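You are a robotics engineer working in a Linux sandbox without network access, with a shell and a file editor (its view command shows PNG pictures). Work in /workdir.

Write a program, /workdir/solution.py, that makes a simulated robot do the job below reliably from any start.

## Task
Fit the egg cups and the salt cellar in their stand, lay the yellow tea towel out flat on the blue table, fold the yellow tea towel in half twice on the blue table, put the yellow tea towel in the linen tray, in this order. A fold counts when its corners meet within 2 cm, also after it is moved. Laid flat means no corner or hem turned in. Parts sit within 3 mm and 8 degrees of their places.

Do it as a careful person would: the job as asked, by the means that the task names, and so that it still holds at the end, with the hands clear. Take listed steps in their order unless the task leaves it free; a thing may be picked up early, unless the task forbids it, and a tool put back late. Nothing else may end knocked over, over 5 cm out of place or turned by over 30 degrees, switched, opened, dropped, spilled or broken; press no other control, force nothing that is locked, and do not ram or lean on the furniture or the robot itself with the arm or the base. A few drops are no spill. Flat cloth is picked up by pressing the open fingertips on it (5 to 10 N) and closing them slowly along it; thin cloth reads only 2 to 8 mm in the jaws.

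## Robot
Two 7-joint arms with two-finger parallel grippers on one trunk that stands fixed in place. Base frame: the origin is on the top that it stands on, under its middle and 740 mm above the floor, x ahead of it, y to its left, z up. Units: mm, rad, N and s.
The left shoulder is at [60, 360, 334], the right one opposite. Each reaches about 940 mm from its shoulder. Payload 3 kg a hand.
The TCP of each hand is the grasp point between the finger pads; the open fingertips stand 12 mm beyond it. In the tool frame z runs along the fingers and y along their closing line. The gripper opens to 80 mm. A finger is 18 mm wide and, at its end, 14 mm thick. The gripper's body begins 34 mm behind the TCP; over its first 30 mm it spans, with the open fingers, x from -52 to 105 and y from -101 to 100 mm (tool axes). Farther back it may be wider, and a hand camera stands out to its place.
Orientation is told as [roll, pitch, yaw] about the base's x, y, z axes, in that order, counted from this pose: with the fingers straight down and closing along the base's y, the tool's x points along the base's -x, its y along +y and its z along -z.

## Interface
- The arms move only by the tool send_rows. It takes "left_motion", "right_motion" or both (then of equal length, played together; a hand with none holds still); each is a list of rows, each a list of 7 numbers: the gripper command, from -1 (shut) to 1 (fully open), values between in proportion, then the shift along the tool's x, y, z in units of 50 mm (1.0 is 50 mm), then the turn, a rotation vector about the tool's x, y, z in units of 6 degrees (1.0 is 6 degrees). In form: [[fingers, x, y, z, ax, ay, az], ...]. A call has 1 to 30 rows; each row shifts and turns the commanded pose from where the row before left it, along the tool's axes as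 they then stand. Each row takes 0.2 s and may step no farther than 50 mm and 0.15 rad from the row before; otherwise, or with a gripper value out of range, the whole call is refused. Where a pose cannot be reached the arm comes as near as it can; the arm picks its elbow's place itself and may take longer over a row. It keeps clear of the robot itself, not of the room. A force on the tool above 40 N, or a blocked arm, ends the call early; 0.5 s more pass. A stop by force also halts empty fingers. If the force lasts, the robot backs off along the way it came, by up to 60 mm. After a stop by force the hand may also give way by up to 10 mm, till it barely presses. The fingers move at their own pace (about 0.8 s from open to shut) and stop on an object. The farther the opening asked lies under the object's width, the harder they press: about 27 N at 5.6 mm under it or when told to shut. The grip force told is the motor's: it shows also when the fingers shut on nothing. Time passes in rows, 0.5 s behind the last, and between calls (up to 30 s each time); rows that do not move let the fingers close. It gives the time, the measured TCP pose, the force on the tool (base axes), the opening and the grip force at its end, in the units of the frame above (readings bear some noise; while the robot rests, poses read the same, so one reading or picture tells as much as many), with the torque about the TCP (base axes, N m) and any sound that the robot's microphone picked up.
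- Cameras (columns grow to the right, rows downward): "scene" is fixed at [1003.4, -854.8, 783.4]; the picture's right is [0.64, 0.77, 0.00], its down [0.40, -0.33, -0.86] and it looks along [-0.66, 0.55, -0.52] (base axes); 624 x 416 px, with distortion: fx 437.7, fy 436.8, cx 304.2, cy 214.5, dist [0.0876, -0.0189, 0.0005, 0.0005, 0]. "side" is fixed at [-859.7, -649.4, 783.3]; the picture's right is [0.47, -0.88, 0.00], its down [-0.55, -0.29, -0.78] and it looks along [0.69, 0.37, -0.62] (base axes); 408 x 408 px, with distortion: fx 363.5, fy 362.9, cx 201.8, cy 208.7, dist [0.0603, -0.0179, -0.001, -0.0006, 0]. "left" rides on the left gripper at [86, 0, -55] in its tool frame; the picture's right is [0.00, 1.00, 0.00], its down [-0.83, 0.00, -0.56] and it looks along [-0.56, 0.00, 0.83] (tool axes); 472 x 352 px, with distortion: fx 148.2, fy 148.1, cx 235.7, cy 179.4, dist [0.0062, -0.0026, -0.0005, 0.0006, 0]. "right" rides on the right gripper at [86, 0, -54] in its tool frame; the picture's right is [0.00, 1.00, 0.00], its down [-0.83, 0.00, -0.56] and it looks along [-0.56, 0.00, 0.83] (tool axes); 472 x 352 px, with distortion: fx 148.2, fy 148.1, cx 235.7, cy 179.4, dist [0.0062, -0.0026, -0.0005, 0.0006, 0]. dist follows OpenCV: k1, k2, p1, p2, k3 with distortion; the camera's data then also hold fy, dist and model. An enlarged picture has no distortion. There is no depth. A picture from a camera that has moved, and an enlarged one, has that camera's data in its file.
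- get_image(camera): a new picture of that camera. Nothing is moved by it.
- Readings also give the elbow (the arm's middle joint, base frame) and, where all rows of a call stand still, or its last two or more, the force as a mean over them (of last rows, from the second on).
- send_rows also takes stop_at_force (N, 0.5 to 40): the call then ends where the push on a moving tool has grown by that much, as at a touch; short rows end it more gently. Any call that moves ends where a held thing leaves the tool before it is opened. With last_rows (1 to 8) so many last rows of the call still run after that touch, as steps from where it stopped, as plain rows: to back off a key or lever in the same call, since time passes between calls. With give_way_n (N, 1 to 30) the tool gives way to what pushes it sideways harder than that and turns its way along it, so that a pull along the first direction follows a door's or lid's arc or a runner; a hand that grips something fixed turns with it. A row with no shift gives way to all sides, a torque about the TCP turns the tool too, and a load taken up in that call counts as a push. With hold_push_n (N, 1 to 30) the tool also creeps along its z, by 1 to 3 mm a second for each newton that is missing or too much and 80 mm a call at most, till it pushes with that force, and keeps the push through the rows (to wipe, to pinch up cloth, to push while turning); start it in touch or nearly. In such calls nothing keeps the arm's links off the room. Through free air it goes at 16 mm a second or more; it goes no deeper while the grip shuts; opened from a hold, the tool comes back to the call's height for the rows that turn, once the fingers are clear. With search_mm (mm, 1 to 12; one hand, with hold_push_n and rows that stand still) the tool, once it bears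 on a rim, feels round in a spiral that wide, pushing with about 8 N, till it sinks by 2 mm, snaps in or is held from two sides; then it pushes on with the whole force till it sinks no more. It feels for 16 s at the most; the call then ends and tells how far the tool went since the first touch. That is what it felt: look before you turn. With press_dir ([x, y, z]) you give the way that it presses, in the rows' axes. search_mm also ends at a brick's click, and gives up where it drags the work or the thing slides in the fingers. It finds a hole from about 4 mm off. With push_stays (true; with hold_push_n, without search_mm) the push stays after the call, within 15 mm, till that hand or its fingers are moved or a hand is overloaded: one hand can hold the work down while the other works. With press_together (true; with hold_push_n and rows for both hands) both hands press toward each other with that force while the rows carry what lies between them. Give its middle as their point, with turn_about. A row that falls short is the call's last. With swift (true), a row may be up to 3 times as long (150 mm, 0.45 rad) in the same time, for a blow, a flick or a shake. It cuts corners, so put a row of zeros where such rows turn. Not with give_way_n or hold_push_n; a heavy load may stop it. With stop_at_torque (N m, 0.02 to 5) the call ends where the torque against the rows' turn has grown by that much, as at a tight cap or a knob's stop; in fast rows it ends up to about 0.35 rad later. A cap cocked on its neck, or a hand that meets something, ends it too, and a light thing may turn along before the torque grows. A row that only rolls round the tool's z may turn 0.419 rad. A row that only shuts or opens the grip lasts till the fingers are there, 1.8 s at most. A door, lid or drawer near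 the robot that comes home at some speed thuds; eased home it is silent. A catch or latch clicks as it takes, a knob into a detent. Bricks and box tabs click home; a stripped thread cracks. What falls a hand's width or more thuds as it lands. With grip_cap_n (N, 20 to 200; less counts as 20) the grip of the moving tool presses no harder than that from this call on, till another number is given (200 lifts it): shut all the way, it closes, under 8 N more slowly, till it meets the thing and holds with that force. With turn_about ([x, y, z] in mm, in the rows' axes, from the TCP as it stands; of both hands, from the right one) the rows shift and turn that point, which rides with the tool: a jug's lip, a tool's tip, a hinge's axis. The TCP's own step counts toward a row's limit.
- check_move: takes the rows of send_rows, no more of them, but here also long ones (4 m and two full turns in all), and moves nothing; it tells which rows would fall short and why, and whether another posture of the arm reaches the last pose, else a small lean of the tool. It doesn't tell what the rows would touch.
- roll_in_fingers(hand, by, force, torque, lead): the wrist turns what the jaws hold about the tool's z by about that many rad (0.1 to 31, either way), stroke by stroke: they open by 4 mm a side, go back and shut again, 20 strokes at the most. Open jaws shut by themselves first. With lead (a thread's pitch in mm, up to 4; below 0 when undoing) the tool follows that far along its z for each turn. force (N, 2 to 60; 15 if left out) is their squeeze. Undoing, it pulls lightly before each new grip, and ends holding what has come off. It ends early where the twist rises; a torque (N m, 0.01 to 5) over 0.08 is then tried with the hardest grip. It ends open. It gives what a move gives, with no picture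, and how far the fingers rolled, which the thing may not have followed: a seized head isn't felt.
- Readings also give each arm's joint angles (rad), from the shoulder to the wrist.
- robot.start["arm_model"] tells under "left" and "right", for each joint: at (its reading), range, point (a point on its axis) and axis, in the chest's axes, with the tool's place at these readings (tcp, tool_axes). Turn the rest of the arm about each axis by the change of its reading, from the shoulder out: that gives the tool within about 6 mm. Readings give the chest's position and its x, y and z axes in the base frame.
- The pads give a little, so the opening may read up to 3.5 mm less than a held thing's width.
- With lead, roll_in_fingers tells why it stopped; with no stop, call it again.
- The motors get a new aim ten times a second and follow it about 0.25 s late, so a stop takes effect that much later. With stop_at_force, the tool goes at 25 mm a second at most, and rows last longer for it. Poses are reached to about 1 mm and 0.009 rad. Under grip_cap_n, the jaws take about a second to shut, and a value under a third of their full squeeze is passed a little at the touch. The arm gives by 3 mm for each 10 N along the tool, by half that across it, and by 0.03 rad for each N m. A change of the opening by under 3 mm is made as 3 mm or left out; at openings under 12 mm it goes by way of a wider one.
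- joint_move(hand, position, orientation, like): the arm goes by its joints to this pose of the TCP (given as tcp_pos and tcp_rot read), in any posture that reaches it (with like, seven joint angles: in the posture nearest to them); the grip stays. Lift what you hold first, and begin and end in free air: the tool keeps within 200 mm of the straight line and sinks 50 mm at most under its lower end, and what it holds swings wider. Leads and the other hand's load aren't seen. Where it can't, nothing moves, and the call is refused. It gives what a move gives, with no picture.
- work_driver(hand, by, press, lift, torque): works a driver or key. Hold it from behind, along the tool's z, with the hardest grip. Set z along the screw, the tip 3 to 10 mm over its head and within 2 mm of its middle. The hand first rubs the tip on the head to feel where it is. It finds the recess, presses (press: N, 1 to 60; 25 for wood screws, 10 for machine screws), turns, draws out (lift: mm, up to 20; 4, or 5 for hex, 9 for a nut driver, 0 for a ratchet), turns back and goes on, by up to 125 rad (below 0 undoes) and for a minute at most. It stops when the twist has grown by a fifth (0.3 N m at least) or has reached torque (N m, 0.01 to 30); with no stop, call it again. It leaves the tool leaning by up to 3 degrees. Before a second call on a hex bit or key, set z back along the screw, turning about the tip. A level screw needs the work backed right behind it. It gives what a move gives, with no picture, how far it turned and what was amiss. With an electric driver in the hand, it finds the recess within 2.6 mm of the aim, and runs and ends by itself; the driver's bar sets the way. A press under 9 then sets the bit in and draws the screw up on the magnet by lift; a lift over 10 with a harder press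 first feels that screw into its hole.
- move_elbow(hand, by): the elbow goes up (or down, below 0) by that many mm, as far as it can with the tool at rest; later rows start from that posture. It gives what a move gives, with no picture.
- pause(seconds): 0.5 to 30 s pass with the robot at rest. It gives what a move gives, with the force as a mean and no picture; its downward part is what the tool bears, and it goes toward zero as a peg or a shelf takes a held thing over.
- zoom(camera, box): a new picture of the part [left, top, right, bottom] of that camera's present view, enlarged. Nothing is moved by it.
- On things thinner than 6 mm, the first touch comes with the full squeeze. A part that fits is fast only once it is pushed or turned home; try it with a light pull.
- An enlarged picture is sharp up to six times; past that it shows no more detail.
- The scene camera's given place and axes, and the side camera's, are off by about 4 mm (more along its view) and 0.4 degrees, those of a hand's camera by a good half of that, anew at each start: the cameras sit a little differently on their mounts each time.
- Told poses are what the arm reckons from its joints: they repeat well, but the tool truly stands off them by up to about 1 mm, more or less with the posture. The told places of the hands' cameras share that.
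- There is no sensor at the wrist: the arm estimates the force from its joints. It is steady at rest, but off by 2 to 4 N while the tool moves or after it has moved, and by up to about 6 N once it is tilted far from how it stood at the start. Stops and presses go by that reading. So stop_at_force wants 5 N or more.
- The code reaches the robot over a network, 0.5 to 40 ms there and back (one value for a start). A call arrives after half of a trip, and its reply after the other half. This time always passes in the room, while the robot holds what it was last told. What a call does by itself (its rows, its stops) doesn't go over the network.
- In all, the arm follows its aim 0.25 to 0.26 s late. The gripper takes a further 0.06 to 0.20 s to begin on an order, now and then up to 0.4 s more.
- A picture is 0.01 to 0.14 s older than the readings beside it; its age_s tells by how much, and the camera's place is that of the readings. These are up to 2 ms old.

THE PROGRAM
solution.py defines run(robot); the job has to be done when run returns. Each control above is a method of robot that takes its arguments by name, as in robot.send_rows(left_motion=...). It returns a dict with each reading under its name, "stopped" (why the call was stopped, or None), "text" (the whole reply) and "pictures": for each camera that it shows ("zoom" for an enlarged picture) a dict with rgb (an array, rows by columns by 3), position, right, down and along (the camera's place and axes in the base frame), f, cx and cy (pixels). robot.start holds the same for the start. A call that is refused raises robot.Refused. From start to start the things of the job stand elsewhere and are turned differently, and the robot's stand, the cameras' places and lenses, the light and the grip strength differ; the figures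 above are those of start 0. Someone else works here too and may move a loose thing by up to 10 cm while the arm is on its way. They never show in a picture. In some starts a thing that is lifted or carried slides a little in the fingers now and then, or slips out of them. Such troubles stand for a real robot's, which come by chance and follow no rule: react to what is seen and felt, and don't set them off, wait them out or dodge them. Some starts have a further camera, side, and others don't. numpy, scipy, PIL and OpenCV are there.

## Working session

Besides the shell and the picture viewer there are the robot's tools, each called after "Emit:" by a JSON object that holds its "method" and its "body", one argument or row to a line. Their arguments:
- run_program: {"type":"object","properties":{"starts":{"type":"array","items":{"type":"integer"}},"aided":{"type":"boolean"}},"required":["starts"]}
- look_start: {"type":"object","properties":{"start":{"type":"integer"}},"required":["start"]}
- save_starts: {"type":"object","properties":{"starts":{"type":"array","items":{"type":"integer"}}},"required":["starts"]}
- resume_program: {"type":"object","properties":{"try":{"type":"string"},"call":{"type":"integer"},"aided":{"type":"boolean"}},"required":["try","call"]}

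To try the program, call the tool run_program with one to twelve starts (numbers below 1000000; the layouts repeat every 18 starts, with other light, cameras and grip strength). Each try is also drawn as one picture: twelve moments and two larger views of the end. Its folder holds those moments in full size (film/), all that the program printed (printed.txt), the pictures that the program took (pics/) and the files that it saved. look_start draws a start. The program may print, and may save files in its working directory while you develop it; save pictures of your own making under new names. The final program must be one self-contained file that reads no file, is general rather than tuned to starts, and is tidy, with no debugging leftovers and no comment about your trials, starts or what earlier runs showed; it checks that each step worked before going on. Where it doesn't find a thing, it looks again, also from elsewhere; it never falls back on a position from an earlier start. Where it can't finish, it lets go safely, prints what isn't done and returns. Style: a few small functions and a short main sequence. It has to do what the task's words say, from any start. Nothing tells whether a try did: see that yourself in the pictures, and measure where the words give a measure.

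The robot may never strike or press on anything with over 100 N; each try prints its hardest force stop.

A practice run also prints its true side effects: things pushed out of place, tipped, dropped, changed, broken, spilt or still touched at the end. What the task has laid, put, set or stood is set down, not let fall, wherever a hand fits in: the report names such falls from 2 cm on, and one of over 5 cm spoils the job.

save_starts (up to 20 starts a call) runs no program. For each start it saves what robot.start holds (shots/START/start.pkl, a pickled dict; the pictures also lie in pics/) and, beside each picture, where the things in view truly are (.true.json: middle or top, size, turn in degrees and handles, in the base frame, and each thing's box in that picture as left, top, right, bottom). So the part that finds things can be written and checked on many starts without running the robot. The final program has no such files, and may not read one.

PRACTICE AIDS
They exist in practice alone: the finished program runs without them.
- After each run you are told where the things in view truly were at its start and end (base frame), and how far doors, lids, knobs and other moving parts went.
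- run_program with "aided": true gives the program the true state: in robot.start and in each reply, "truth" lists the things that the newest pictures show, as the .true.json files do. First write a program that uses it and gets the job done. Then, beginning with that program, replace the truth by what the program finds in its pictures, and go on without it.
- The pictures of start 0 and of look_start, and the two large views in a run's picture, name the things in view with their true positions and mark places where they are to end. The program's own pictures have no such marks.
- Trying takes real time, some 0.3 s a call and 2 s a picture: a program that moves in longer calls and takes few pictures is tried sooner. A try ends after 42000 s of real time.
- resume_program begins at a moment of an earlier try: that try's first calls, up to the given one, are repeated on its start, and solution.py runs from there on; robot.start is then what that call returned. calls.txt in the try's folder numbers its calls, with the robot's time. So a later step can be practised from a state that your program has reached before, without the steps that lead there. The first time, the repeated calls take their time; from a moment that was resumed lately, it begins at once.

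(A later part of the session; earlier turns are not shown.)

```bash
cd /workdir; ls runs | tail -20; cat runs/025_start56/log.txt | head -80; cat dev/e21.py
```

```text
017_start48
018_start48
019_start48
020_start48
021_start48
022_start48
023_start48
024_start102
024_start12
024_start2
024_start20
024_start30
024_start38
024_start48
024_start56
024_start66
024_start74
024_start84
024_start92
025_start56
#1 send_rows t 235.2 l [50.6 103.3 25.5 -0.8 -0.1 0.0] F[-1,0,0] w57.7/0.0 q[0.95,0.36,0.07,2.65,-0.17,0.14,1.17] e[164,204,601] r [357.7 99.9 26.1 178.9 0.0 0.1] F[1,0,0] w58.0/0.0 q[-2.03,-0.8,2.64,1.87,0.63,0.63,-2.9] e[218,-129,503] 
#2 send_rows t 236.1 l [49.6 100.3 23.6 -0.3 -0.1 0.0] F[0,2,2] w57.7/0.1 q[0.96,0.36,0.07,2.64,-0.17,0.14,1.18] e[165,201,600] r [340.1 100.1 23.9 179.9 0.0 0.1] F[0,-1,1] w58.0/0.0 q[-1.95,-0.8,2.59,1.92,0.7,0.62,-2.95] e[202,-121,505] 
#3 send_rows t 237.0 l [49.6 100.2 16.3 -0.3 -0.1 0.0] F[0,1,-1] w57.7/0.0 q[0.97,0.39,0.06,2.63,-0.17,0.12,1.19] e[168,195,595] r [339.8 100.5 15.5 180.0 -0.0 0.1] F[1,0,0] w58.0/0.1 q[-1.91,-0.84,2.55,1.9,0.77,0.64,-2.99] e[197,-111,495] 
#4 send_rows t 238.2 l [50.3 99.6 13.9 -0.3 -0.1 0.0] F[0,1,1] w57.7/0.2 q[0.97,0.4,0.06,2.62,-0.17,0.12,1.19] e[169,193,593] r [340.3 101.0 14.3 180.0 -0.0 0.1] F[1,0,2] w58.0/0.0 q[-1.91,-0.84,2.55,1.9,0.77,0.64,-2.99] e[198,-110,494] stopped in row 4 (left hand): the force on the tool passed its limit at 70 N (the readings
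REP !70 N  #4 
#5 send_rows t 238.9 l [49.9 99.9 24.0 -0.3 -0.1 0.0] F[0,2,0] w57.7/0.0 q[0.96,0.36,0.07,2.64,-0.16,0.14,1.18] e[164,202,600] r [340.1 100.7 23.9 179.9 0.0 0.1] F[0,0,-1] w58.0/0.1 q[-1.9,-0.82,2.54,1.91,0.76,0.65,-2.99] e[195,-113,500] 
#6 send_rows t 239.7 l [50.0 99.9 23.9 0.2 -0.1 -0.0] F[0,2,0] w57.7/0.0 q[0.96,0.36,0.07,2.64,-0.16,0.14,1.19] e[164,201,600] r [339.8 100.0 23.9 180.0 -0.0 0.1] F[0,0,0] w58.0/0.0 q[-1.9,-0.82,2.54,1.91,0.76,0.65,-2.99] e[194,-113,500] 
#7 send_rows t 240.6 l [50.1 100.0 15.6 0.2 -0.1 -0.0] F[-1,1,-1] w57.7/0.0 q[0.97,0.39,0.06,2.63,-0.17,0.12,1.19] e[168,194,594] r [339.6 99.7 15.5 179.9 0.0 0.1] F[-2,-1,0] w58.0/0.0 q[-1.91,-0.84,2.55,1.91,0.77,0.64,-3.0] e[197,-111,495] 
#8 send_rows t 254.2 l [50.0 99.6 13.8 0.2 0.2 0.0] F[-1,4,4] w57.7/0.1 q[0.99,0.4,0.04,2.63,-0.17,0.12,1.2] e[167,192,593] r [339.7 99.5 15.0 179.9 0.1 -0.0] F[0,1,-1] w58.3/0.1 q[-1.91,-0.84,2.54,1.91,0.77,0.64,-3.0] e[196,-110,494] 
#9 send_rows t 254.9 l [49.7 100.2 21.9 0.2 0.2 0.1] F[-1,2,0] w58.0/0.1 q[0.98,0.37,0.05,2.64,-0.17,0.13,1.19] e[163,199,599] r [339.7 99.2 25.0 179.9 0.2 -0.0] F[0,1,0] w58.3/0.0 q[-1.89,-0.82,2.53,1.92,0.76,0.65,-2.99] e[193,-112,500] 
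#10 send_rows t 255.8 l [49.8 100.4 23.2 -0.0 -8.1 0.1] F[-3,3,0] w58.0/0.1 q[0.69,0.39,0.31,2.6,-0.0,0.25,0.98] e[193,219,597] r [340.4 100.9 25.3 179.9 7.9 0.1] F[0,0,1] w58.3/0.0 q[-1.83,-0.82,2.52,1.98,0.8,0.47,-2.99] e[179,-105,500] 
#11 send_rows t 256.7 l [50.1 100.3 15.2 -0.0 -8.1 0.1] F[-1,2,-1] w58.0/0.1 q[0.7,0.41,0.29,2.59,-0.01,0.24,0.99] e[197,213,591] r [340.1 100.9 16.1 179.9 7.9 -0.0] F[0,0,2] w58.3/0.0 q[-1.85,-0.84,2.54,1.97,0.81,0.47,-3.0] e[182,-103,495] 
#12 send_rows t 273.8 l [50.0 100.8 14.9 -0.1 -8.0 0.0] F[-1,2,0] w54.2/0.1 q[0.7,0.41,0.29,2.59,-0.01,0.23,0.98] e[197,213,591] r [341.1 101.0 14.9 179.9 7.8 -0.1] F[-1,0,1] w53.9/0.1 q[-1.85,-0.84,2.54,1.97,0.81,0.47,-3.0] e[182,-102,493] stopped in row 13 (left hand): the force on the tool passed its limit at 45 N (the reading
REP !45 N  #12 
#13 send_rows t 275.1 l [50.0 100.6 24.2 -0.1 -8.0 0.0] F[-1,2,0] w58.3/0.1 q[0.69,0.38,0.31,2.6,0.0,0.25,0.98] e[192,219,598] r [341.0 100.6 24.1 179.9 7.8 -0.1] F[-1,0,0] w58.0/0.1 q[-1.84,-0.83,2.52,1.98,0.8,0.48,-2.99] e[179,-105,499] 
#14 send_rows t 276.0 l [50.1 99.3 24.0 -0.0 0.1 -0.1] F[-2,2,-1] w58.3/0.1 q[0.97,0.37,0.06,2.64,-0.17,0.14,1.19] e[164,201,600] r [340.4 100.4 23.7 179.9 0.1 -0.0] F[-1,-2,-1] w58.0/0.0 q[-1.89,-0.83,2.53,1.91,0.77,0.65,-2.99] e[193,-111,499] 
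#15 send_rows t 276.9 l [50.0 99.5 15.0 -0.1 0.1 -0.1] F[-2,2,0] w58.3/0.1 q[0.98,0.4,0.05,2.63,-0.17,0.12,1.19] e[167,193,594] r [340.1 99.6 15.2 179.9 0.1 0.1] F[-1,-2,-1] w58.0/0.1 q[-1.9,-0.84,2.54,1.91,0.78,0.64,-3.0] e[196,-110,494] 
#16 send_rows t 278.3 l [50.5 98.8 13.8 -0.1 0.1 -0.0] F[-2,2,2] w58.3/0.0 q[0.98,0.4,0.05,2.62,-0.17,0.12,1.19] e[168,192,593] r [340.6 100.6 14.3 179.9 0.2 0.1] F[-2,-1,1] w58.0/0.0 q[-1.9,-0.85,2.54,1.9,0.78,0.64,-3.0] e[196,-109,493] stopped in row 3 (left hand): the force on the tool passed its limit at 61 N (the readings
REP !61 N  #16 
#17 send_rows t 279.0 l [50.0 99.3 23.7 -0.1 0.1 -0.1] F[0,3,0] w58.3/0.0 q[0.97,0.37,0.06,2.64,-0.17,0.14,1.19] e[164,200,599] r [340.9 99.9 23.9 179.9 0.2 0.1] F[0,-1,0] w58.0/0.0 q[-1.89,-0.83,2.53,1.91,0.77,0.65,-2.99] e[193,-111,499] 
#18 send_rows t 279.9 l [49.7 99.9 24.4 -0.2 -7.9 0.0] F[-2,1,-1] w58.3/0.1 q[0.69,0.39,0.31,2.6,-0.01,0.25,0.98] e[192,219,597] r [340.1 100.1 25.1 179.9 8.2 0.1] F[1,-1,0] w58.0/0.1 q[-1.83,-0.82,2.52,1.98,0.81,0.47,-3.0] e[178,-104,500] 
#19 send_rows t 280.8 l [50.1 99.8 16.2 -0.2 -8.0 0.0] F[0,2,0] w58.3/0.1 q[0.7,0.41,0.3,2.59,-0.01,0.23,0.99] e[197,214,592] r [340.1 100.1 16.8 179.9 8.1 -0.0] F[0,-2,0] w58.0/0.1 q[-1.84,-0.84,2.53,1.98,0.81,0.46,-3.0] e[180,-102,495] 
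#20 send_rows t 282.5 l [50.1 99.9 15.2 -0.1 -7.8 0.1] F[-2,2,0] w58.3/0.1 q[0.71,0.41,0.29,2.59,-0.02,0.23,0.99] e[196,213,592] r [340.2 100.5 15.0 179.9 8.1 -0.0] F[0,-1,0] w58.0/0.1 q[-1.84,-0.84,2.53,1.97,0.82,0.46,-3.0] e[181,-102,494] stopped in row 3 (left hand): the force on the tool passed its limit at 53 N (the readings
REP !53 N  #20 
#21 send_rows t 283.2 l [49.6 100.1 24.8 -0.1 -7.7 0.0] F[-2,0,1] w58.3/0.1 q[0.69,0.38,0.31,2.6,-0.01,0.25,0.99] e[191,219,598] r [339.8 100.0 24.3 179.9 8.1 -0.0] F[0,0,-2] w58.0/0.1 q[-1.83,-0.82,2.52,1.98,0.81,0.47,-3.0] e[178,-104,500] 
#22 send_rows t 284.1 l [51.0 172.6 23.0 -0.1 0.1 -0.4] F[-2,1,0] w58.3/0.1 q[0.9,0.3,0.02,2.82,-0.17,0.01,1.08] e[166,225,612] r [340.0 171.5 23.0 180.2 0.2 -0.3] F[0,1,-1] w58.0/0.0 q[-1.85,-0.92,2.52,1.72,0.74,0.74,-2.85] e[188,-93,471] 
#23 send_rows t 285.0 l [50.9 171.7 15.5 -0.2 0.1 -0.2] F[-1,2,1] w58.3/0.0 q[0.92,0.33,0.0,2.81,-0.17,-0.0,1.09] e[170,217,606] r [339.9 171.9 15.3 180.2 0.1 0.1] F[0,2,-1] w58.0/0.0 q[-1.87,-0.94,2.54,1.71,0.75,0.73,-2.86] e[191,-92,467] 
#24 send_rows t 286.4 l [50.8 171.5 15.0 -0.2 0.0 0.1] F[-1,0,2] w48.0/0.0 q[0.92,0.33,0.0,2.81,-0.17,0.0,1.09] e[170,216,606] r [341.2 172.8 14.9 180.2 0.1 0.1] F[0,1,-1] w58.0/0.0 q[-1.87,-0.94,2.54,1.71,0.75,0.73,-2.86] e[191,-91,465] stopped in row 5 (left hand): the force on the tool passed its limit at 68 N (the readings
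REP !68 N  #24 
#25 send_rows t 286.9 l [51.4 170.6 13.6 -0.2 0.0 0.1] F[-2,2,6] w57.4/0.2 q[0.92,0.34,0.0,2.8,-0.17,0.0,1.09] e[170,214,605] r [341.1 172.8 14.9 180.2 0.1 0.1] F[0,1,-1] w58.0/0.1 q[-1.87,-0.94,2.54,1.71,0.75,0.73,-2.86] e[191,-91,465] stopped in row 1 (left hand): the force on the tool passed its limit at 54 N (the readings
REP !54 N  #25 
Traceback (most recent call last):
  File "solution.py", line 833, in run
    try: f(robot)
         ~^^^^^^^
  File "solution.py", line 869, in run
    rig.aim.update({h:rig.measured(h) for h in HANDS}); rig.shift(HANDS,dz=10)
                                                        ~~~~~~~~~^^^^^^^^^^^^^
  File "solution.py", line 154, in shift
    self.go({h: [shifted(self.aim[h], dx, dy, dz)] for h in hands}, step)
    ~~~~~~~^^^^^^^^^^^^^^^^^^^^^^^^^^^^^^^^^^^^^^^^^^^^^^^^^^^^^^^^^^^^^^
  File "solution.py", line 146, in go
    raise Trouble(why)
<run_path>.Trouble: stopped in row 1 (left hand): the force on the tool passed its limit at 54 N (the readings are from after the stop); the commanded pose is now the measured one

REP EXC #25 Trouble('stopped in row 1 (left hand): the force on the tool passed its limit at 54 N (the readings are from after the stop); the commanded pose is no ['shift', 'go']
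REAL 771
@guarded
def run(robot):
    rig=Rig(robot); T=Dev.table=Table((210,-100),0.); rng=np.random.default_rng(1); res={}
    rig.shift(HANDS,dz=10)
    for i in range(11):
        for name,F,pitch in(('7',7,0),('4',4,0),('7p',7,.14),('pos',0,0),('posp',0,.14)):
            c=np.array([195.,100])+(rng.uniform(-20,20,2)*[1,4] if i else 0); P=T.pair(c,290,15,np.pi/2)
            for h,p in P.items(): p[4:]-=heading(p[3])*pitch; p[2]=tip_drop(p)+3.7; rig.opening[h]=58.
            rig.go({h:[shifted(p,dz=8)] for h,p in P.items()}); why=rig.move({h:[p] for h,p in P.items()},step=7.)
            if not F and not why: why=rig.move({h:[shifted(p,dz=-4.5)] for h,p in P.items()},step=1.5)
            W=[58]*(5 if F else 1)+[54,50,46,42,42,46,50,54,58]
            if not why: why=rig.jaws({h:W for h in HANDS},**({'hold_push_n':float(F)} if F else {}))
            z=[rig.measured(h)[2]-P[h][2]+3.7 for h in HANDS]
            res.setdefault(name,[]).append('%s%s@%s'%(why.split('(')[1][0],why.split(' at ')[1][:2],why.split('row ')[1][:2].strip()) if why and ' at ' in why else '%.1f/%.1f(%d/%d)'%(*z,*[rig.force(h)[2] for h in HANDS]))
            rig.aim.update({h:rig.measured(h) for h in HANDS}); rig.shift(HANDS,dz=10)
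    for k,v in res.items(): rep(k,*v)
    lift(rig,T,HANDS,150); follow(rig,[T.pair(np.array([190.,100]),300,200,t) for t in(1.2,.6,0)])
    for k in range(2):
        for x,s,z in((425,300,200),(70,310,40),(70,310,100),(25,480,100)): follow(rig,[T.pair(np.array([x,100.]),s,z)])
        rep('q',rig.state['left_joint angles'],rig.state['t'])
        if k==0: rig.call('move_elbow',hand='left',by=200)
        else:
            Q=postures('left',rig.aim['left'],np.linspace(-3.6,2.05,114)); Q=Q[((Q>JOINT_LOW)&(Q<JOINT_HIGH)).all(1)]; q=Q[np.argmin(abs(Q[:,2]))]; rep('want',q.round(2).tolist())
            rig.call('joint_move',hand='left',position=rig.state['left_tcp_pos'],orientation=rig.state['left_tcp_rot'],like=q.tolist())
        rep('q',rig.state['left_joint angles'],rig.state['t'],rig.state['left_elbow'])
```

```bash
cd /workdir/dev; cat parts/a_motion.py parts/b_arm.py
```

```text
import itertools

import cv2
import numpy as np
from scipy import ndimage, optimize
from scipy.spatial.transform import Rotation

HANDS = ("left", "right")
OTHER = {"left": "right", "right": "left"}
SHOULDER = {"left": np.array([60.0, 360.0, 334.0]), "right": np.array([60.0, -360.0, 334.0])}
SIDE = {"left": 1.0, "right": -1.0}
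DOWN = np.diag([-1.0, 1.0, -1.0])
UP = np.array([0.0, 0.0, 1.0])


class Trouble(Exception):
    """A step did not work."""


# ---------------------------------------------------------------- geometry

def unit(v):
    v = np.asarray(v, float)
    return v / np.maximum(np.linalg.norm(v, axis=-1, keepdims=True), 1e-9)


def length(v):
    return np.linalg.norm(v, axis=-1)


def heading(angle):
    return np.stack([np.cos(angle), np.sin(angle)], -1)


def angle_of(v):
    return np.arctan2(v[..., 1], v[..., 0])


def across(v):
    """The vector turned a quarter turn to the left."""
    return np.stack([-v[..., 1], v[..., 0]], -1)


def wrap(angle, near=0.0, period=2 * np.pi):
    return (angle - near + period / 2) % period + near - period / 2


def pose(xy, z, yaw, lean=(0.0, 0.0)):
    """A hand's pose: the TCP, the heading of its camera, and the way its fingers lean (rad)."""
    return np.array([xy[0], xy[1], z, yaw, lean[0], lean[1]], float)


def shifted(p, dx=0.0, dy=0.0, dz=0.0):
    return p + np.array([dx, dy, dz, 0.0, 0.0, 0.0])


def axes_of(p):
    """The tool's axes, as columns, of one pose or of several."""
    p = np.asarray(p, float)
    zero = np.zeros_like(p[..., 0])
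    lean = Rotation.from_rotvec(np.stack([p[..., 5], -p[..., 4], zero], -1))
    return (lean * Rotation.from_rotvec(np.stack([zero, zero, p[..., 3]], -1))).as_matrix() @ DOWN


def bearing(hand, xy):
    """The direction of a point as seen from an arm's foot."""
    return wrap(angle_of(np.asarray(xy)[..., :2] - SHOULDER[hand][:2]), -0.7)


def wrist_yaw(hand, xy, yaw):
    """The yaw, give or take whole turns, that lies within the wrist's range at that point."""
    return wrap(yaw, bearing(hand, xy) - 0.785 * SIDE[hand])


# ---------------------------------------------------------------- the robot

class Rig:
    """The robot, with the poses and openings that its hands were last told."""

    def __init__(self, robot):
        self.robot = robot
        self.state = robot.start
        self.lens = {h: p for h, p in robot.start["pictures"].items() if h in HANDS}
        self.aim = {h: self.measured(h, bearing(h, self.state[h + "_tcp_pos"]) - 0.785 * SIDE[h]) for h in HANDS}
        self.opening = {h: min(self.width(h), 80.0) if self.width(h) > 15 else 0.0 for h in HANDS}

    def call(self, name, **arguments):
        reply = getattr(self.robot, name)(**arguments)
        if "left_tcp_pos" in reply:
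            self.state = reply
        return reply

    def measured(self, hand, near=None):
        axes = Rotation.from_euler("xyz", self.state[hand + "_tcp_rot"]).as_matrix() @ DOWN
        lean = unit(axes[:2, 2]) * np.arctan2(length(axes[:2, 2]), -axes[2, 2])
        twist = axes_of(pose((0, 0), 0, 0, lean)).T @ axes
        yaw = wrap(np.arctan2(twist[0, 1], twist[0, 0]), self.aim[hand][3] if near is None else near)
        return np.array([*self.state[hand + "_tcp_pos"], yaw, *lean])

    def width(self, hand):
        return self.state[hand + "_width"]

    def force(self, hand):
        return np.array(self.state[hand + "_wrist_force"])

    def holds(self, hand):
        return self.opening[hand] == 0 and self.width(hand) > 0.8

    def rows(self, paths, step, turn):
        """Rows that take the hands through their poses in step with each other."""
        rows = {h: [] for h in paths}
        last = {h: self.aim[h] for h in paths}
        for goals in zip(*paths.values()):
            legs = {h: g - last[h] for h, g in zip(paths, goals)}
            count = max(max(length(d[:3]) / step, length(d[3:]) / turn) for d in legs.values())
            count = max(1, int(np.ceil(count - 1e-6)))
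            for h, d in legs.items():
                poses = last[h] + np.linspace(0, 1, count + 1)[:, None] * d
                axes = axes_of(poses)
                back = axes[:-1].transpose(0, 2, 1)
                shifts = (back @ np.diff(poses[:, :3], axis=0)[..., None])[..., 0] / 50
                turns = Rotation.from_matrix(back @ axes[1:]).as_rotvec() / np.radians(6)
                rows[h] += np.c_[np.full(count, self.opening[h] / 40 - 1), shifts, turns].tolist()
                last[h] = poses[-1]
        return rows

    def move(self, paths, step=48.0, **options):
        """Takes each hand through its list of poses. Tells why it stopped early, else None."""
        rows = self.rows(paths, step, 0.14)
        for first in range(0, len(next(iter(rows.values()))), 30):
            reply = self.call("send_rows", **{h + "_motion": r[first:first + 30] for h, r in rows.items()}, **options)
            why = reply["stopped"] or next((key for key in reply if "short" in key), None)
            if why:
                self.aim.update({h: self.measured(h) for h in paths})
                return why
            self.aim.update({h: self.measured(h, self.aim[h][3] - sum(r[6] for r in rows[h][first:first + 30]) * np.radians(6))
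                             for h in paths})
        self.aim.update({h: np.array(path[-1], float) for h, path in paths.items()})
        return None

    def go(self, paths, step=48.0, **options):
        """Like move, but sees to it that the hands arrive."""
        for _ in range(3):
            why = self.move(paths, step, **options)
            if why and "short" not in why and "left the tool" not in why:
                raise Trouble(why)
            if all(length(self.measured(h)[:3] - path[-1][:3]) < 4 for h, path in paths.items()):
                return
            self.aim.update({h: self.measured(h) for h in paths})
            paths = {h: path[-1:] for h, path in paths.items()}
        raise Trouble("a hand cannot get to its place")

    def shift(self, hands, dx=0.0, dy=0.0, dz=0.0, step=48.0):
        self.go({h: [shifted(self.aim[h], dx, dy, dz)] for h in hands}, step)

    def raise_elbows(self, hands=HANDS):
        """Brings back up the elbows that have swung out to a side."""
        for h in hands:
            elbow = (self.state[h + "_elbow"] - SHOULDER[h])[:2]
            if abs(across(heading(bearing(h, self.aim[h]))) @ elbow) > 35:
                self.call("move_elbow", hand=h, by=200)

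    def jaws(self, openings, drift=None, **options):
        """Takes the fingers through lists of openings; the hands drift by so much for each millimetre of these."""
        rows = {h: [] for h in openings}
        for h, widths in openings.items():
            for width in widths:
                shift = np.r_[drift[h] * (width - self.opening[h]), 0.0] if drift else np.zeros(3)
                rows[h].append([float(width) / 40 - 1, *(shift @ axes_of(self.aim[h]) / 50).tolist(), 0, 0, 0])
                self.opening[h], self.aim[h] = float(width), shifted(self.aim[h], *shift)
        why = self.call("send_rows", **{h + "_motion": r for h, r in rows.items()}, **options)["stopped"]
        if why or options:
            self.aim.update({h: self.measured(h) for h in rows})
        return why

    def can(self, paths):
        rows = self.rows(paths, 400.0, 1.2)
        try:
            return "short" not in self.call("check_move", **{h + "_motion": r for h, r in rows.items()})["text"]
        except self.robot.Refused:
            return False

    def grip(self, hands, opening, **options):
        return self.jaws({h: [opening] for h in hands}, **options)


# ---------------------------------------------------------------- the arms' postures

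JOINT_LOW = np.array([-2.862, -1.728, -2.862, 0.105, -2.862, -0.576, -3.648])
JOINT_HIGH = np.array([2.862, 1.728, 2.862, 3.037, 2.862, 3.124, 2.077])
UPPER_ARM, FOREARM, KINK, WRIST, HAND = 316.0, 384.0, 82.5, 88.0, 207.0

# Balls that cover the gripper's body, its cameras and its open fingers: tool x, y, z and radius.
HAND_BALLS = np.array([(0, y, -62, 33) for y in (-70, -35, 0, 35, 70)]
                      + [(-34, 0, -52, 24), (88, 0, -56, 26), (50, 0, -80, 20), (0, 0, -115, 46)]
                      + [(0, y, -120, 28) for y in (-62, 62)]
                      + [(0, y, z, 12) for y in (-38, 38) for z in (-22, 0)], float)
# Balls that cover the mast, its bracket and the arms' feet: base x, y, z and radius.
MAST_BALLS = np.array([(10 - 0.21 * z, 0, z, 24) for z in range(130, 1100, 40)]
                      + [(x, 0, 92, 35) for x in (-88, -45, 0, 42)] + [(0, 0, 22, 48)], float)
FOOT_BALLS = np.array([(0, 0, z, 62) for z in (90, 140, 190, 240)]
                      + [(0, 0, 25, 74), (-60, 0, 70, 72), (-90, 50, 0, 55), (-90, -50, 0, 55)], float)


def dot(a, b):
    return (a * b).sum(-1, keepdims=True)


def postures(hand, poses, last_joint):
    """The joint angles that reach the poses with those angles of the last joint: four ways each, NaN for none."""
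    mirror = np.array([1.0, -SIDE[hand], 1.0])
    axes = axes_of(poses)
    q7 = np.asarray(last_joint, float)[:, None, None, None]
    along = (axes[..., 2] * mirror)[..., None, None, None, :]
    out = (-axes[..., 0] * mirror)[..., None, None, None, :] * np.cos(q7) \
        - SIDE[hand] * (axes[..., 1] * mirror)[..., None, None, None, :] * np.sin(q7)
    span = ((poses[..., :3] - SHOULDER[hand]) * mirror)[..., None, None, None, :] - HAND * along - WRIST * out
    upper, lower = np.hypot(UPPER_ARM, KINK), np.hypot(FOREARM, KINK)
    with np.errstate(invalid="ignore"):
        q4 = np.arctan(KINK / UPPER_ARM) + np.arctan(KINK / FOREARM) \
            + np.arccos((dot(span, span) - upper ** 2 - lower ** 2) / (2 * upper * lower))
        ahead = FOREARM + UPPER_ARM * np.cos(q4) + KINK * np.sin(q4)
        q6 = np.arctan2(dot(span, out), dot(span, along)) + np.array([1.0, -1.0])[:, None, None] \
            * np.arccos(ahead / np.hypot(dot(span, out), dot(span, along)))
    fore = along * np.cos(q6) + out * np.sin(q6)
    under = (span - ahead * fore) / (KINK * np.cos(q4) - KINK - UPPER_ARM * np.sin(q4))
    arm = fore * np.cos(q4) - under * np.sin(q4)
    hinge = np.cross(fore, under)
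    knuckle = np.cross(out, along)
    q5 = np.arctan2(dot(np.cross(hinge, knuckle), fore), dot(hinge, knuckle))
    flip = np.array([1.0, -1.0])[:, None]
    q2 = flip * np.arccos(np.clip(arm[..., 2:], -1, 1))
    q1 = np.arctan2(flip * arm[..., 1:2], flip * arm[..., :1])
    pivot = np.concatenate([-np.sin(q1), np.cos(q1), 0 * q1], -1)
    q3 = np.arctan2(dot(np.cross(pivot, hinge), arm), dot(pivot, hinge))
    joints = np.concatenate(np.broadcast_arrays(q1, q2, q3, q4, q5, wrap(q6, 1.3), q7), -1)
    return joints.reshape(*np.shape(poses)[:-1], -1, 7)


def arm_balls(hand, joints):
    """Balls that cover an arm in its postures: two for the shoulder, then outward, with the gripper last."""
    q = np.moveaxis(np.asarray(joints, float), -1, 0)[..., None]
    c, s, side = np.cos(q), np.sin(q), -SIDE[hand]
    radial = np.concatenate([c[0], s[0], 0 * c[0]], -1)
    pivot = np.cross(UP, radial)
    arm = UP * c[1] + radial * s[1]
    hinge = pivot * c[2] + np.cross(arm, pivot) * s[2]
    front = np.cross(hinge, arm)
    fore, under = arm * c[3] + front * s[3], front * c[3] - arm * s[3]
    knuckle = hinge * c[4] + np.cross(fore, hinge) * s[4]
    below = np.cross(knuckle, fore)
    along, out = fore * c[5] + below * s[5], fore * s[5] - below * c[5]
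    tool_x, tool_y = knuckle * s[6] - out * c[6], side * (knuckle * c[6] + out * s[6])
    elbow = UPPER_ARM * arm + KINK * front
    wrist = elbow - KINK * under + FOREARM * fore
    tcp = wrist + WRIST * out + HAND * along
    balls = [(70 * pivot, 60), (-70 * pivot, 60), (90 * arm, 58), (160 * arm, 58), (235 * arm + 15 * front, 60),
             (elbow + 52 * hinge, 58), (elbow - 52 * hinge, 58), (wrist - 300 * fore + 15 * under, 60),
             (wrist - 230 * fore, 56), (wrist - 160 * fore + 60 * knuckle, 40), (wrist - 95 * fore + 85 * knuckle, 36),
             (wrist + 75 * knuckle, 54), (wrist, 52), (wrist + WRIST * out - 35 * along, 48),
             (wrist + WRIST * out + 30 * along, 48)]
    balls += [(tcp + x * tool_x + y * tool_y + z * along, r) for x, y, z, r in HAND_BALLS]
    centres = np.stack([b[0] for b in balls], -2) * [1.0, side, 1.0] + SHOULDER[hand]
    return np.concatenate([centres, np.broadcast_to(np.array([[b[1]] for b in balls]), centres[..., :1].shape)], -1)


def gap(balls, others):
    """The least distance between two sets of balls."""
    a, b = balls[..., :3], others[..., :3]
    squared = dot(a, a) + np.swapaxes(dot(b, b), -1, -2) - 2 * a @ np.swapaxes(b, -1, -2)
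    return (np.sqrt(np.maximum(squared, 0)) - balls[..., 3:] - np.swapaxes(others[..., 3:], -1, -2)).min((-1, -2))


def foot_balls(hand):
    return FOOT_BALLS + [*SHOULDER[hand][:2], 0.0, 0.0]
```

```bash
cd /workdir/dev; cat parts/c_vision.py parts/d_table.py
```

```text
# ---------------------------------------------------------------- pictures

def lifted(xy, z=0.0):
    xy = np.asarray(xy, float)
    return np.concatenate([xy, np.broadcast_to(np.asarray(z, float)[..., None], xy[..., :1].shape)], -1)


class View:
    """A picture, as brightness, warmth (red over blue) and yellowness (green over the two), all logarithmic."""

    def __init__(self, picture, state, hand=None):
        self.position = np.array(picture["position"], float)
        self.axes = np.array([picture[key] for key in ("right", "down", "along")], float)
        self.matrix = np.array([picture["f"], picture.get("fy", picture["f"]), picture["cx"], picture["cy"]])
        self.dist = np.array(picture.get("dist", np.zeros(5)), float)
        red, green, blue = np.moveaxis(np.log(picture["rgb"] + np.float32(6)), -1, 0)
        self.colour = np.dstack([(red + green + blue) / 3, red - blue, 2 * green - red - blue]).astype(np.float32)
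        self.size = np.array(red.shape[::-1])
        self.clear = self.unhidden(state, hand)

    def pixels(self, points):
        local = (np.asarray(points, float) - self.position) @ self.axes.T
        flat = local[..., :2] / np.maximum(local[..., 2:], 1e-3)
        r2 = np.minimum(dot(flat, flat), 6.0)
        return flat * (1 + self.dist[0] * r2 + self.dist[1] * r2 ** 2) * self.matrix[:2] + self.matrix[2:]

    def unhidden(self, state, hand):
        """Which pixels show neither the arms nor the mast."""
        balls = [arm_balls(h, state[h + "_joint angles"])[:-len(HAND_BALLS) - 2 if h == hand else None] for h in HANDS]
        balls = np.vstack(balls + [MAST_BALLS] + [foot_balls(h) for h in HANDS])
        grid = np.dstack(np.meshgrid(*[np.arange(0, n, 4.0) + 1.5 for n in self.size]))
        rays = unit(lifted((grid - self.matrix[2:]) / self.matrix[:2], 1.0) @ self.axes)
        way = balls[:, :3] - self.position
        hidden = (rays @ way.T > np.sqrt(np.maximum(length(way) ** 2 - balls[:, 3] ** 2, 1.0))).any(-1)
        if hand:
            x, y, z = np.moveaxis(rays @ Rotation.from_euler("xyz", state[hand + "_tcp_rot"]).as_matrix() @ DOWN, -1, 0)
            hidden |= (-x > 1.05 * z) & (abs(y) < -0.8 * x) | (-x > 2.0 * z)
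        return cv2.resize((~hidden).astype(np.float32), tuple(self.size), interpolation=cv2.INTER_LINEAR)

    def sample(self, points):
        """The colours at a grid of points, and which of them can be seen."""
        at = np.clip(self.pixels(points), -9, 9999).astype(np.float32)
        return (cv2.remap(self.colour, at, None, cv2.INTER_LINEAR, borderMode=cv2.BORDER_REPLICATE),
                cv2.remap(self.clear, at, None, cv2.INTER_LINEAR) > 0.95)


def look(rig, hand, points=None):
    """A picture by a hand's camera, enlarged to the given points."""
    if hand not in rig.lens or points is None:
        rig.lens[hand] = rig.call("get_image", camera=hand)["pictures"][hand]
    if points is None:
        return View(rig.lens[hand], rig.state, hand)
    lens = rig.lens[hand]
    size = np.array(lens["rgb"].shape[1::-1], float)
    local = (np.asarray(points, float) - rig.measured(hand)[:3]) @ axes_of(rig.measured(hand)) - CAMERA_PLACE
    local = local @ CAMERA_AXES.T
    at = np.clip(local[:, :2] / np.maximum(local[:, 2:], 1.0) * lens["f"] + [lens["cx"], lens["cy"]], 0, size)
    half = size * max(np.ptp(at, axis=0) / size) / 2 + size / 100
    half = np.clip(half, size / 12, size / 2)
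    middle = np.clip((at.min(0) + at.max(0)) / 2, half, size - half)
    box = np.r_[middle - half, middle + half].round().tolist()
    return View(rig.call("zoom", camera=hand, box=box)["pictures"]["zoom"], rig.state, hand)


CAMERA_PLACE = np.array([86.0, 0.0, -55.0])
CAMERA_AXES = np.array([[0.0, 1.0, 0.0], [-0.83, 0.0, -0.56], [-0.56, 0.0, 0.83]])


# ---------------------------------------------------------------- the table

TABLE_HALF = np.array([375.0, 625.0])
TRAY_HALF = np.array([162.5, 117.5])


def inside(points, centre, angle, half):
    """How far points lie inside a rectangle."""
    return (half - abs((points - centre) @ np.array([heading(angle), across(heading(angle))]).T)).min(-1)


def tip_drop(p):
    """How far the fingertips stand under the TCP."""
    return 12 * np.cos(length(p[..., 4:])) + 9 * np.sin(abs(dot(p[..., 4:], heading(p[..., 3]))[..., 0]))


def strain(hand, poses):
    """By how much poses leave the arm too folded, too stretched, or with its elbow far behind the shoulder."""
    along = axes_of(poses)[..., 2]
    flange = poses[..., :3] - HAND * along - SHOULDER[hand]
    wrist = flange - WRIST * unit(flange - dot(flange, along) * along)
    span = length(wrist)
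    bend = np.arccos(np.clip((span ** 2 + 327 ** 2 - 393 ** 2) / (654 * span), -1, 1))
    elbow = 327 * np.cos(np.arctan2(wrist[..., 2], length(wrist[..., :2])) + bend)
    return np.maximum(0, np.maximum(250 - span, span - 675)) + np.maximum(0, -110 - elbow)


def hand_balls(poses):
    centres = poses[..., None, :3] + HAND_BALLS[:, :3] @ np.swapaxes(axes_of(poses), -1, -2)
    return lifted(centres, HAND_BALLS[:, 3])


class Table:
    """The blue table, with a frame of its own: x toward its front edge, y along it to the left."""

    def __init__(self, centre, angle):
        self.centre, self.angle = np.asarray(centre, float), angle
        self.axes = np.array([heading(angle), across(heading(angle))])
        self.obstacles = MAST_BALLS
        self.tray = None

    def at(self, xy):
        return self.centre + np.asarray(xy, float) @ self.axes

    def of(self, point):
        return (np.asarray(point, float)[..., :2] - self.centre) @ self.axes.T

    def pose(self, hand, xy, z, yaw, free=False):
        """A pose that leans no more than the arm needs: along its heading or, if free, along the arm."""
        xy = self.at(xy)
        yaw = wrist_yaw(hand, xy, yaw + self.angle)
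        leans = np.arange(-0.62 - min(z, 200) / 500, 0.36 + min(z, 400) / 450, 0.02).round(2)
        leans = np.r_[0.0, leans]
        poses = np.tile(pose(xy, z, yaw), (len(leans), 1))
        poses[:, 4:] = leans[:, None] * heading(bearing(hand, xy) if free else yaw)
        crowding = np.maximum(0, 8 - gap(hand_balls(poses), self.obstacles))
        return poses[np.argmin(strain(hand, poses) + 3 * crowding + 10 * abs(leans))]

    def facing(self, hand, xy, yaw):
        """Of the two headings along a line, the one that suits the arm and turns the hand toward the other."""
        def cost(y):
            return strain(hand, self.pose(hand, xy, 15, y)) + abs(wrap(y + SIDE[hand] * np.pi / 2))
        return min((yaw, yaw + np.pi), key=cost)

    def pair(self, centre, span, z, turn=0.0):
        """Poses of the hands face to face: side by side, or after a quarter turn with the left one nearer."""
        way = heading(np.pi / 2 + turn) * span / 2
        return {h: self.pose(h, centre + SIDE[h] * way, z, turn - SIDE[h] * np.pi / 2, z > 100) for h in HANDS}

    def grid(self, low, high, step):
        return np.dstack(np.meshgrid(*[np.arange(a, b, step) for a, b in zip(low, high)], indexing="ij"))


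def follow(rig, pairs, step=48.0):
    rig.go({h: [pair[h] for pair in pairs] for h in pairs[0]}, step)


def lift(rig, table, hands, z, step=48.0):
    """Takes hands straight up, if they are lower than that."""
    low = [h for h in hands if rig.aim[h][2] < z - 1]
    poses = {h: table.pose(h, table.of(rig.aim[h]), z, rig.aim[h][3] - table.angle) for h in low}
    if low:
        rig.go({h: [np.r_[p[:3], rig.aim[h][3], p[4:]]] for h, p in poses.items()}, step)


def swing(rig, hand, goal, radius, z):
    """Takes a hand to a pose on an arc round its own foot."""
    start = rig.aim[hand]
    first, last = bearing(hand, start), bearing(hand, goal)
    shares = np.linspace(0, 1, int(abs(last - first) / 0.45) + 2)[1:-1]
    lean = np.clip((z - 450) / 550, 0, 0.55)
    arc = [pose(SHOULDER[hand][:2] + heading(b) * radius, z, start[3] + (goal[3] - start[3]) * k, heading(b) * lean)
           for k, b in zip(shares, first + (last - first) * shares)]
    rig.go({hand: arc + [goal]})
    rig.raise_elbows([hand])


def top_view(views, points):
    """The colours at a grid of points, each from the views that look down on it most steeply, less the table's."""
    total, weights = 0.0, 1e-12
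    for view in views:
        colour, seen = view.sample(points)
        if seen.sum() > 50:
            bare = seen & (colour[..., 1] < np.percentile(colour[seen, 1], 15) + 0.1)
            weight = seen * unit(view.position - points)[..., 2] ** 12
            total, weights = total + weight[..., None] * (colour - np.median(colour[bare], axis=0)), weights + weight
    return (total / np.atleast_3d(weights) + np.zeros(points.shape)).astype(np.float32), weights > 1e-9


def disc(radius):
    return cv2.getStructuringElement(cv2.MORPH_ELLIPSE, (2 * radius + 1, 2 * radius + 1))


def main_part(mask, weights):
    """The connected part of a mask that has the most weight, with its holes filled."""
    labels, count = ndimage.label(mask)
    if not count:
        return mask > 0
    return ndimage.binary_fill_holes(labels == 1 + np.argmax(ndimage.sum(weights, labels, range(1, count + 1))))
```

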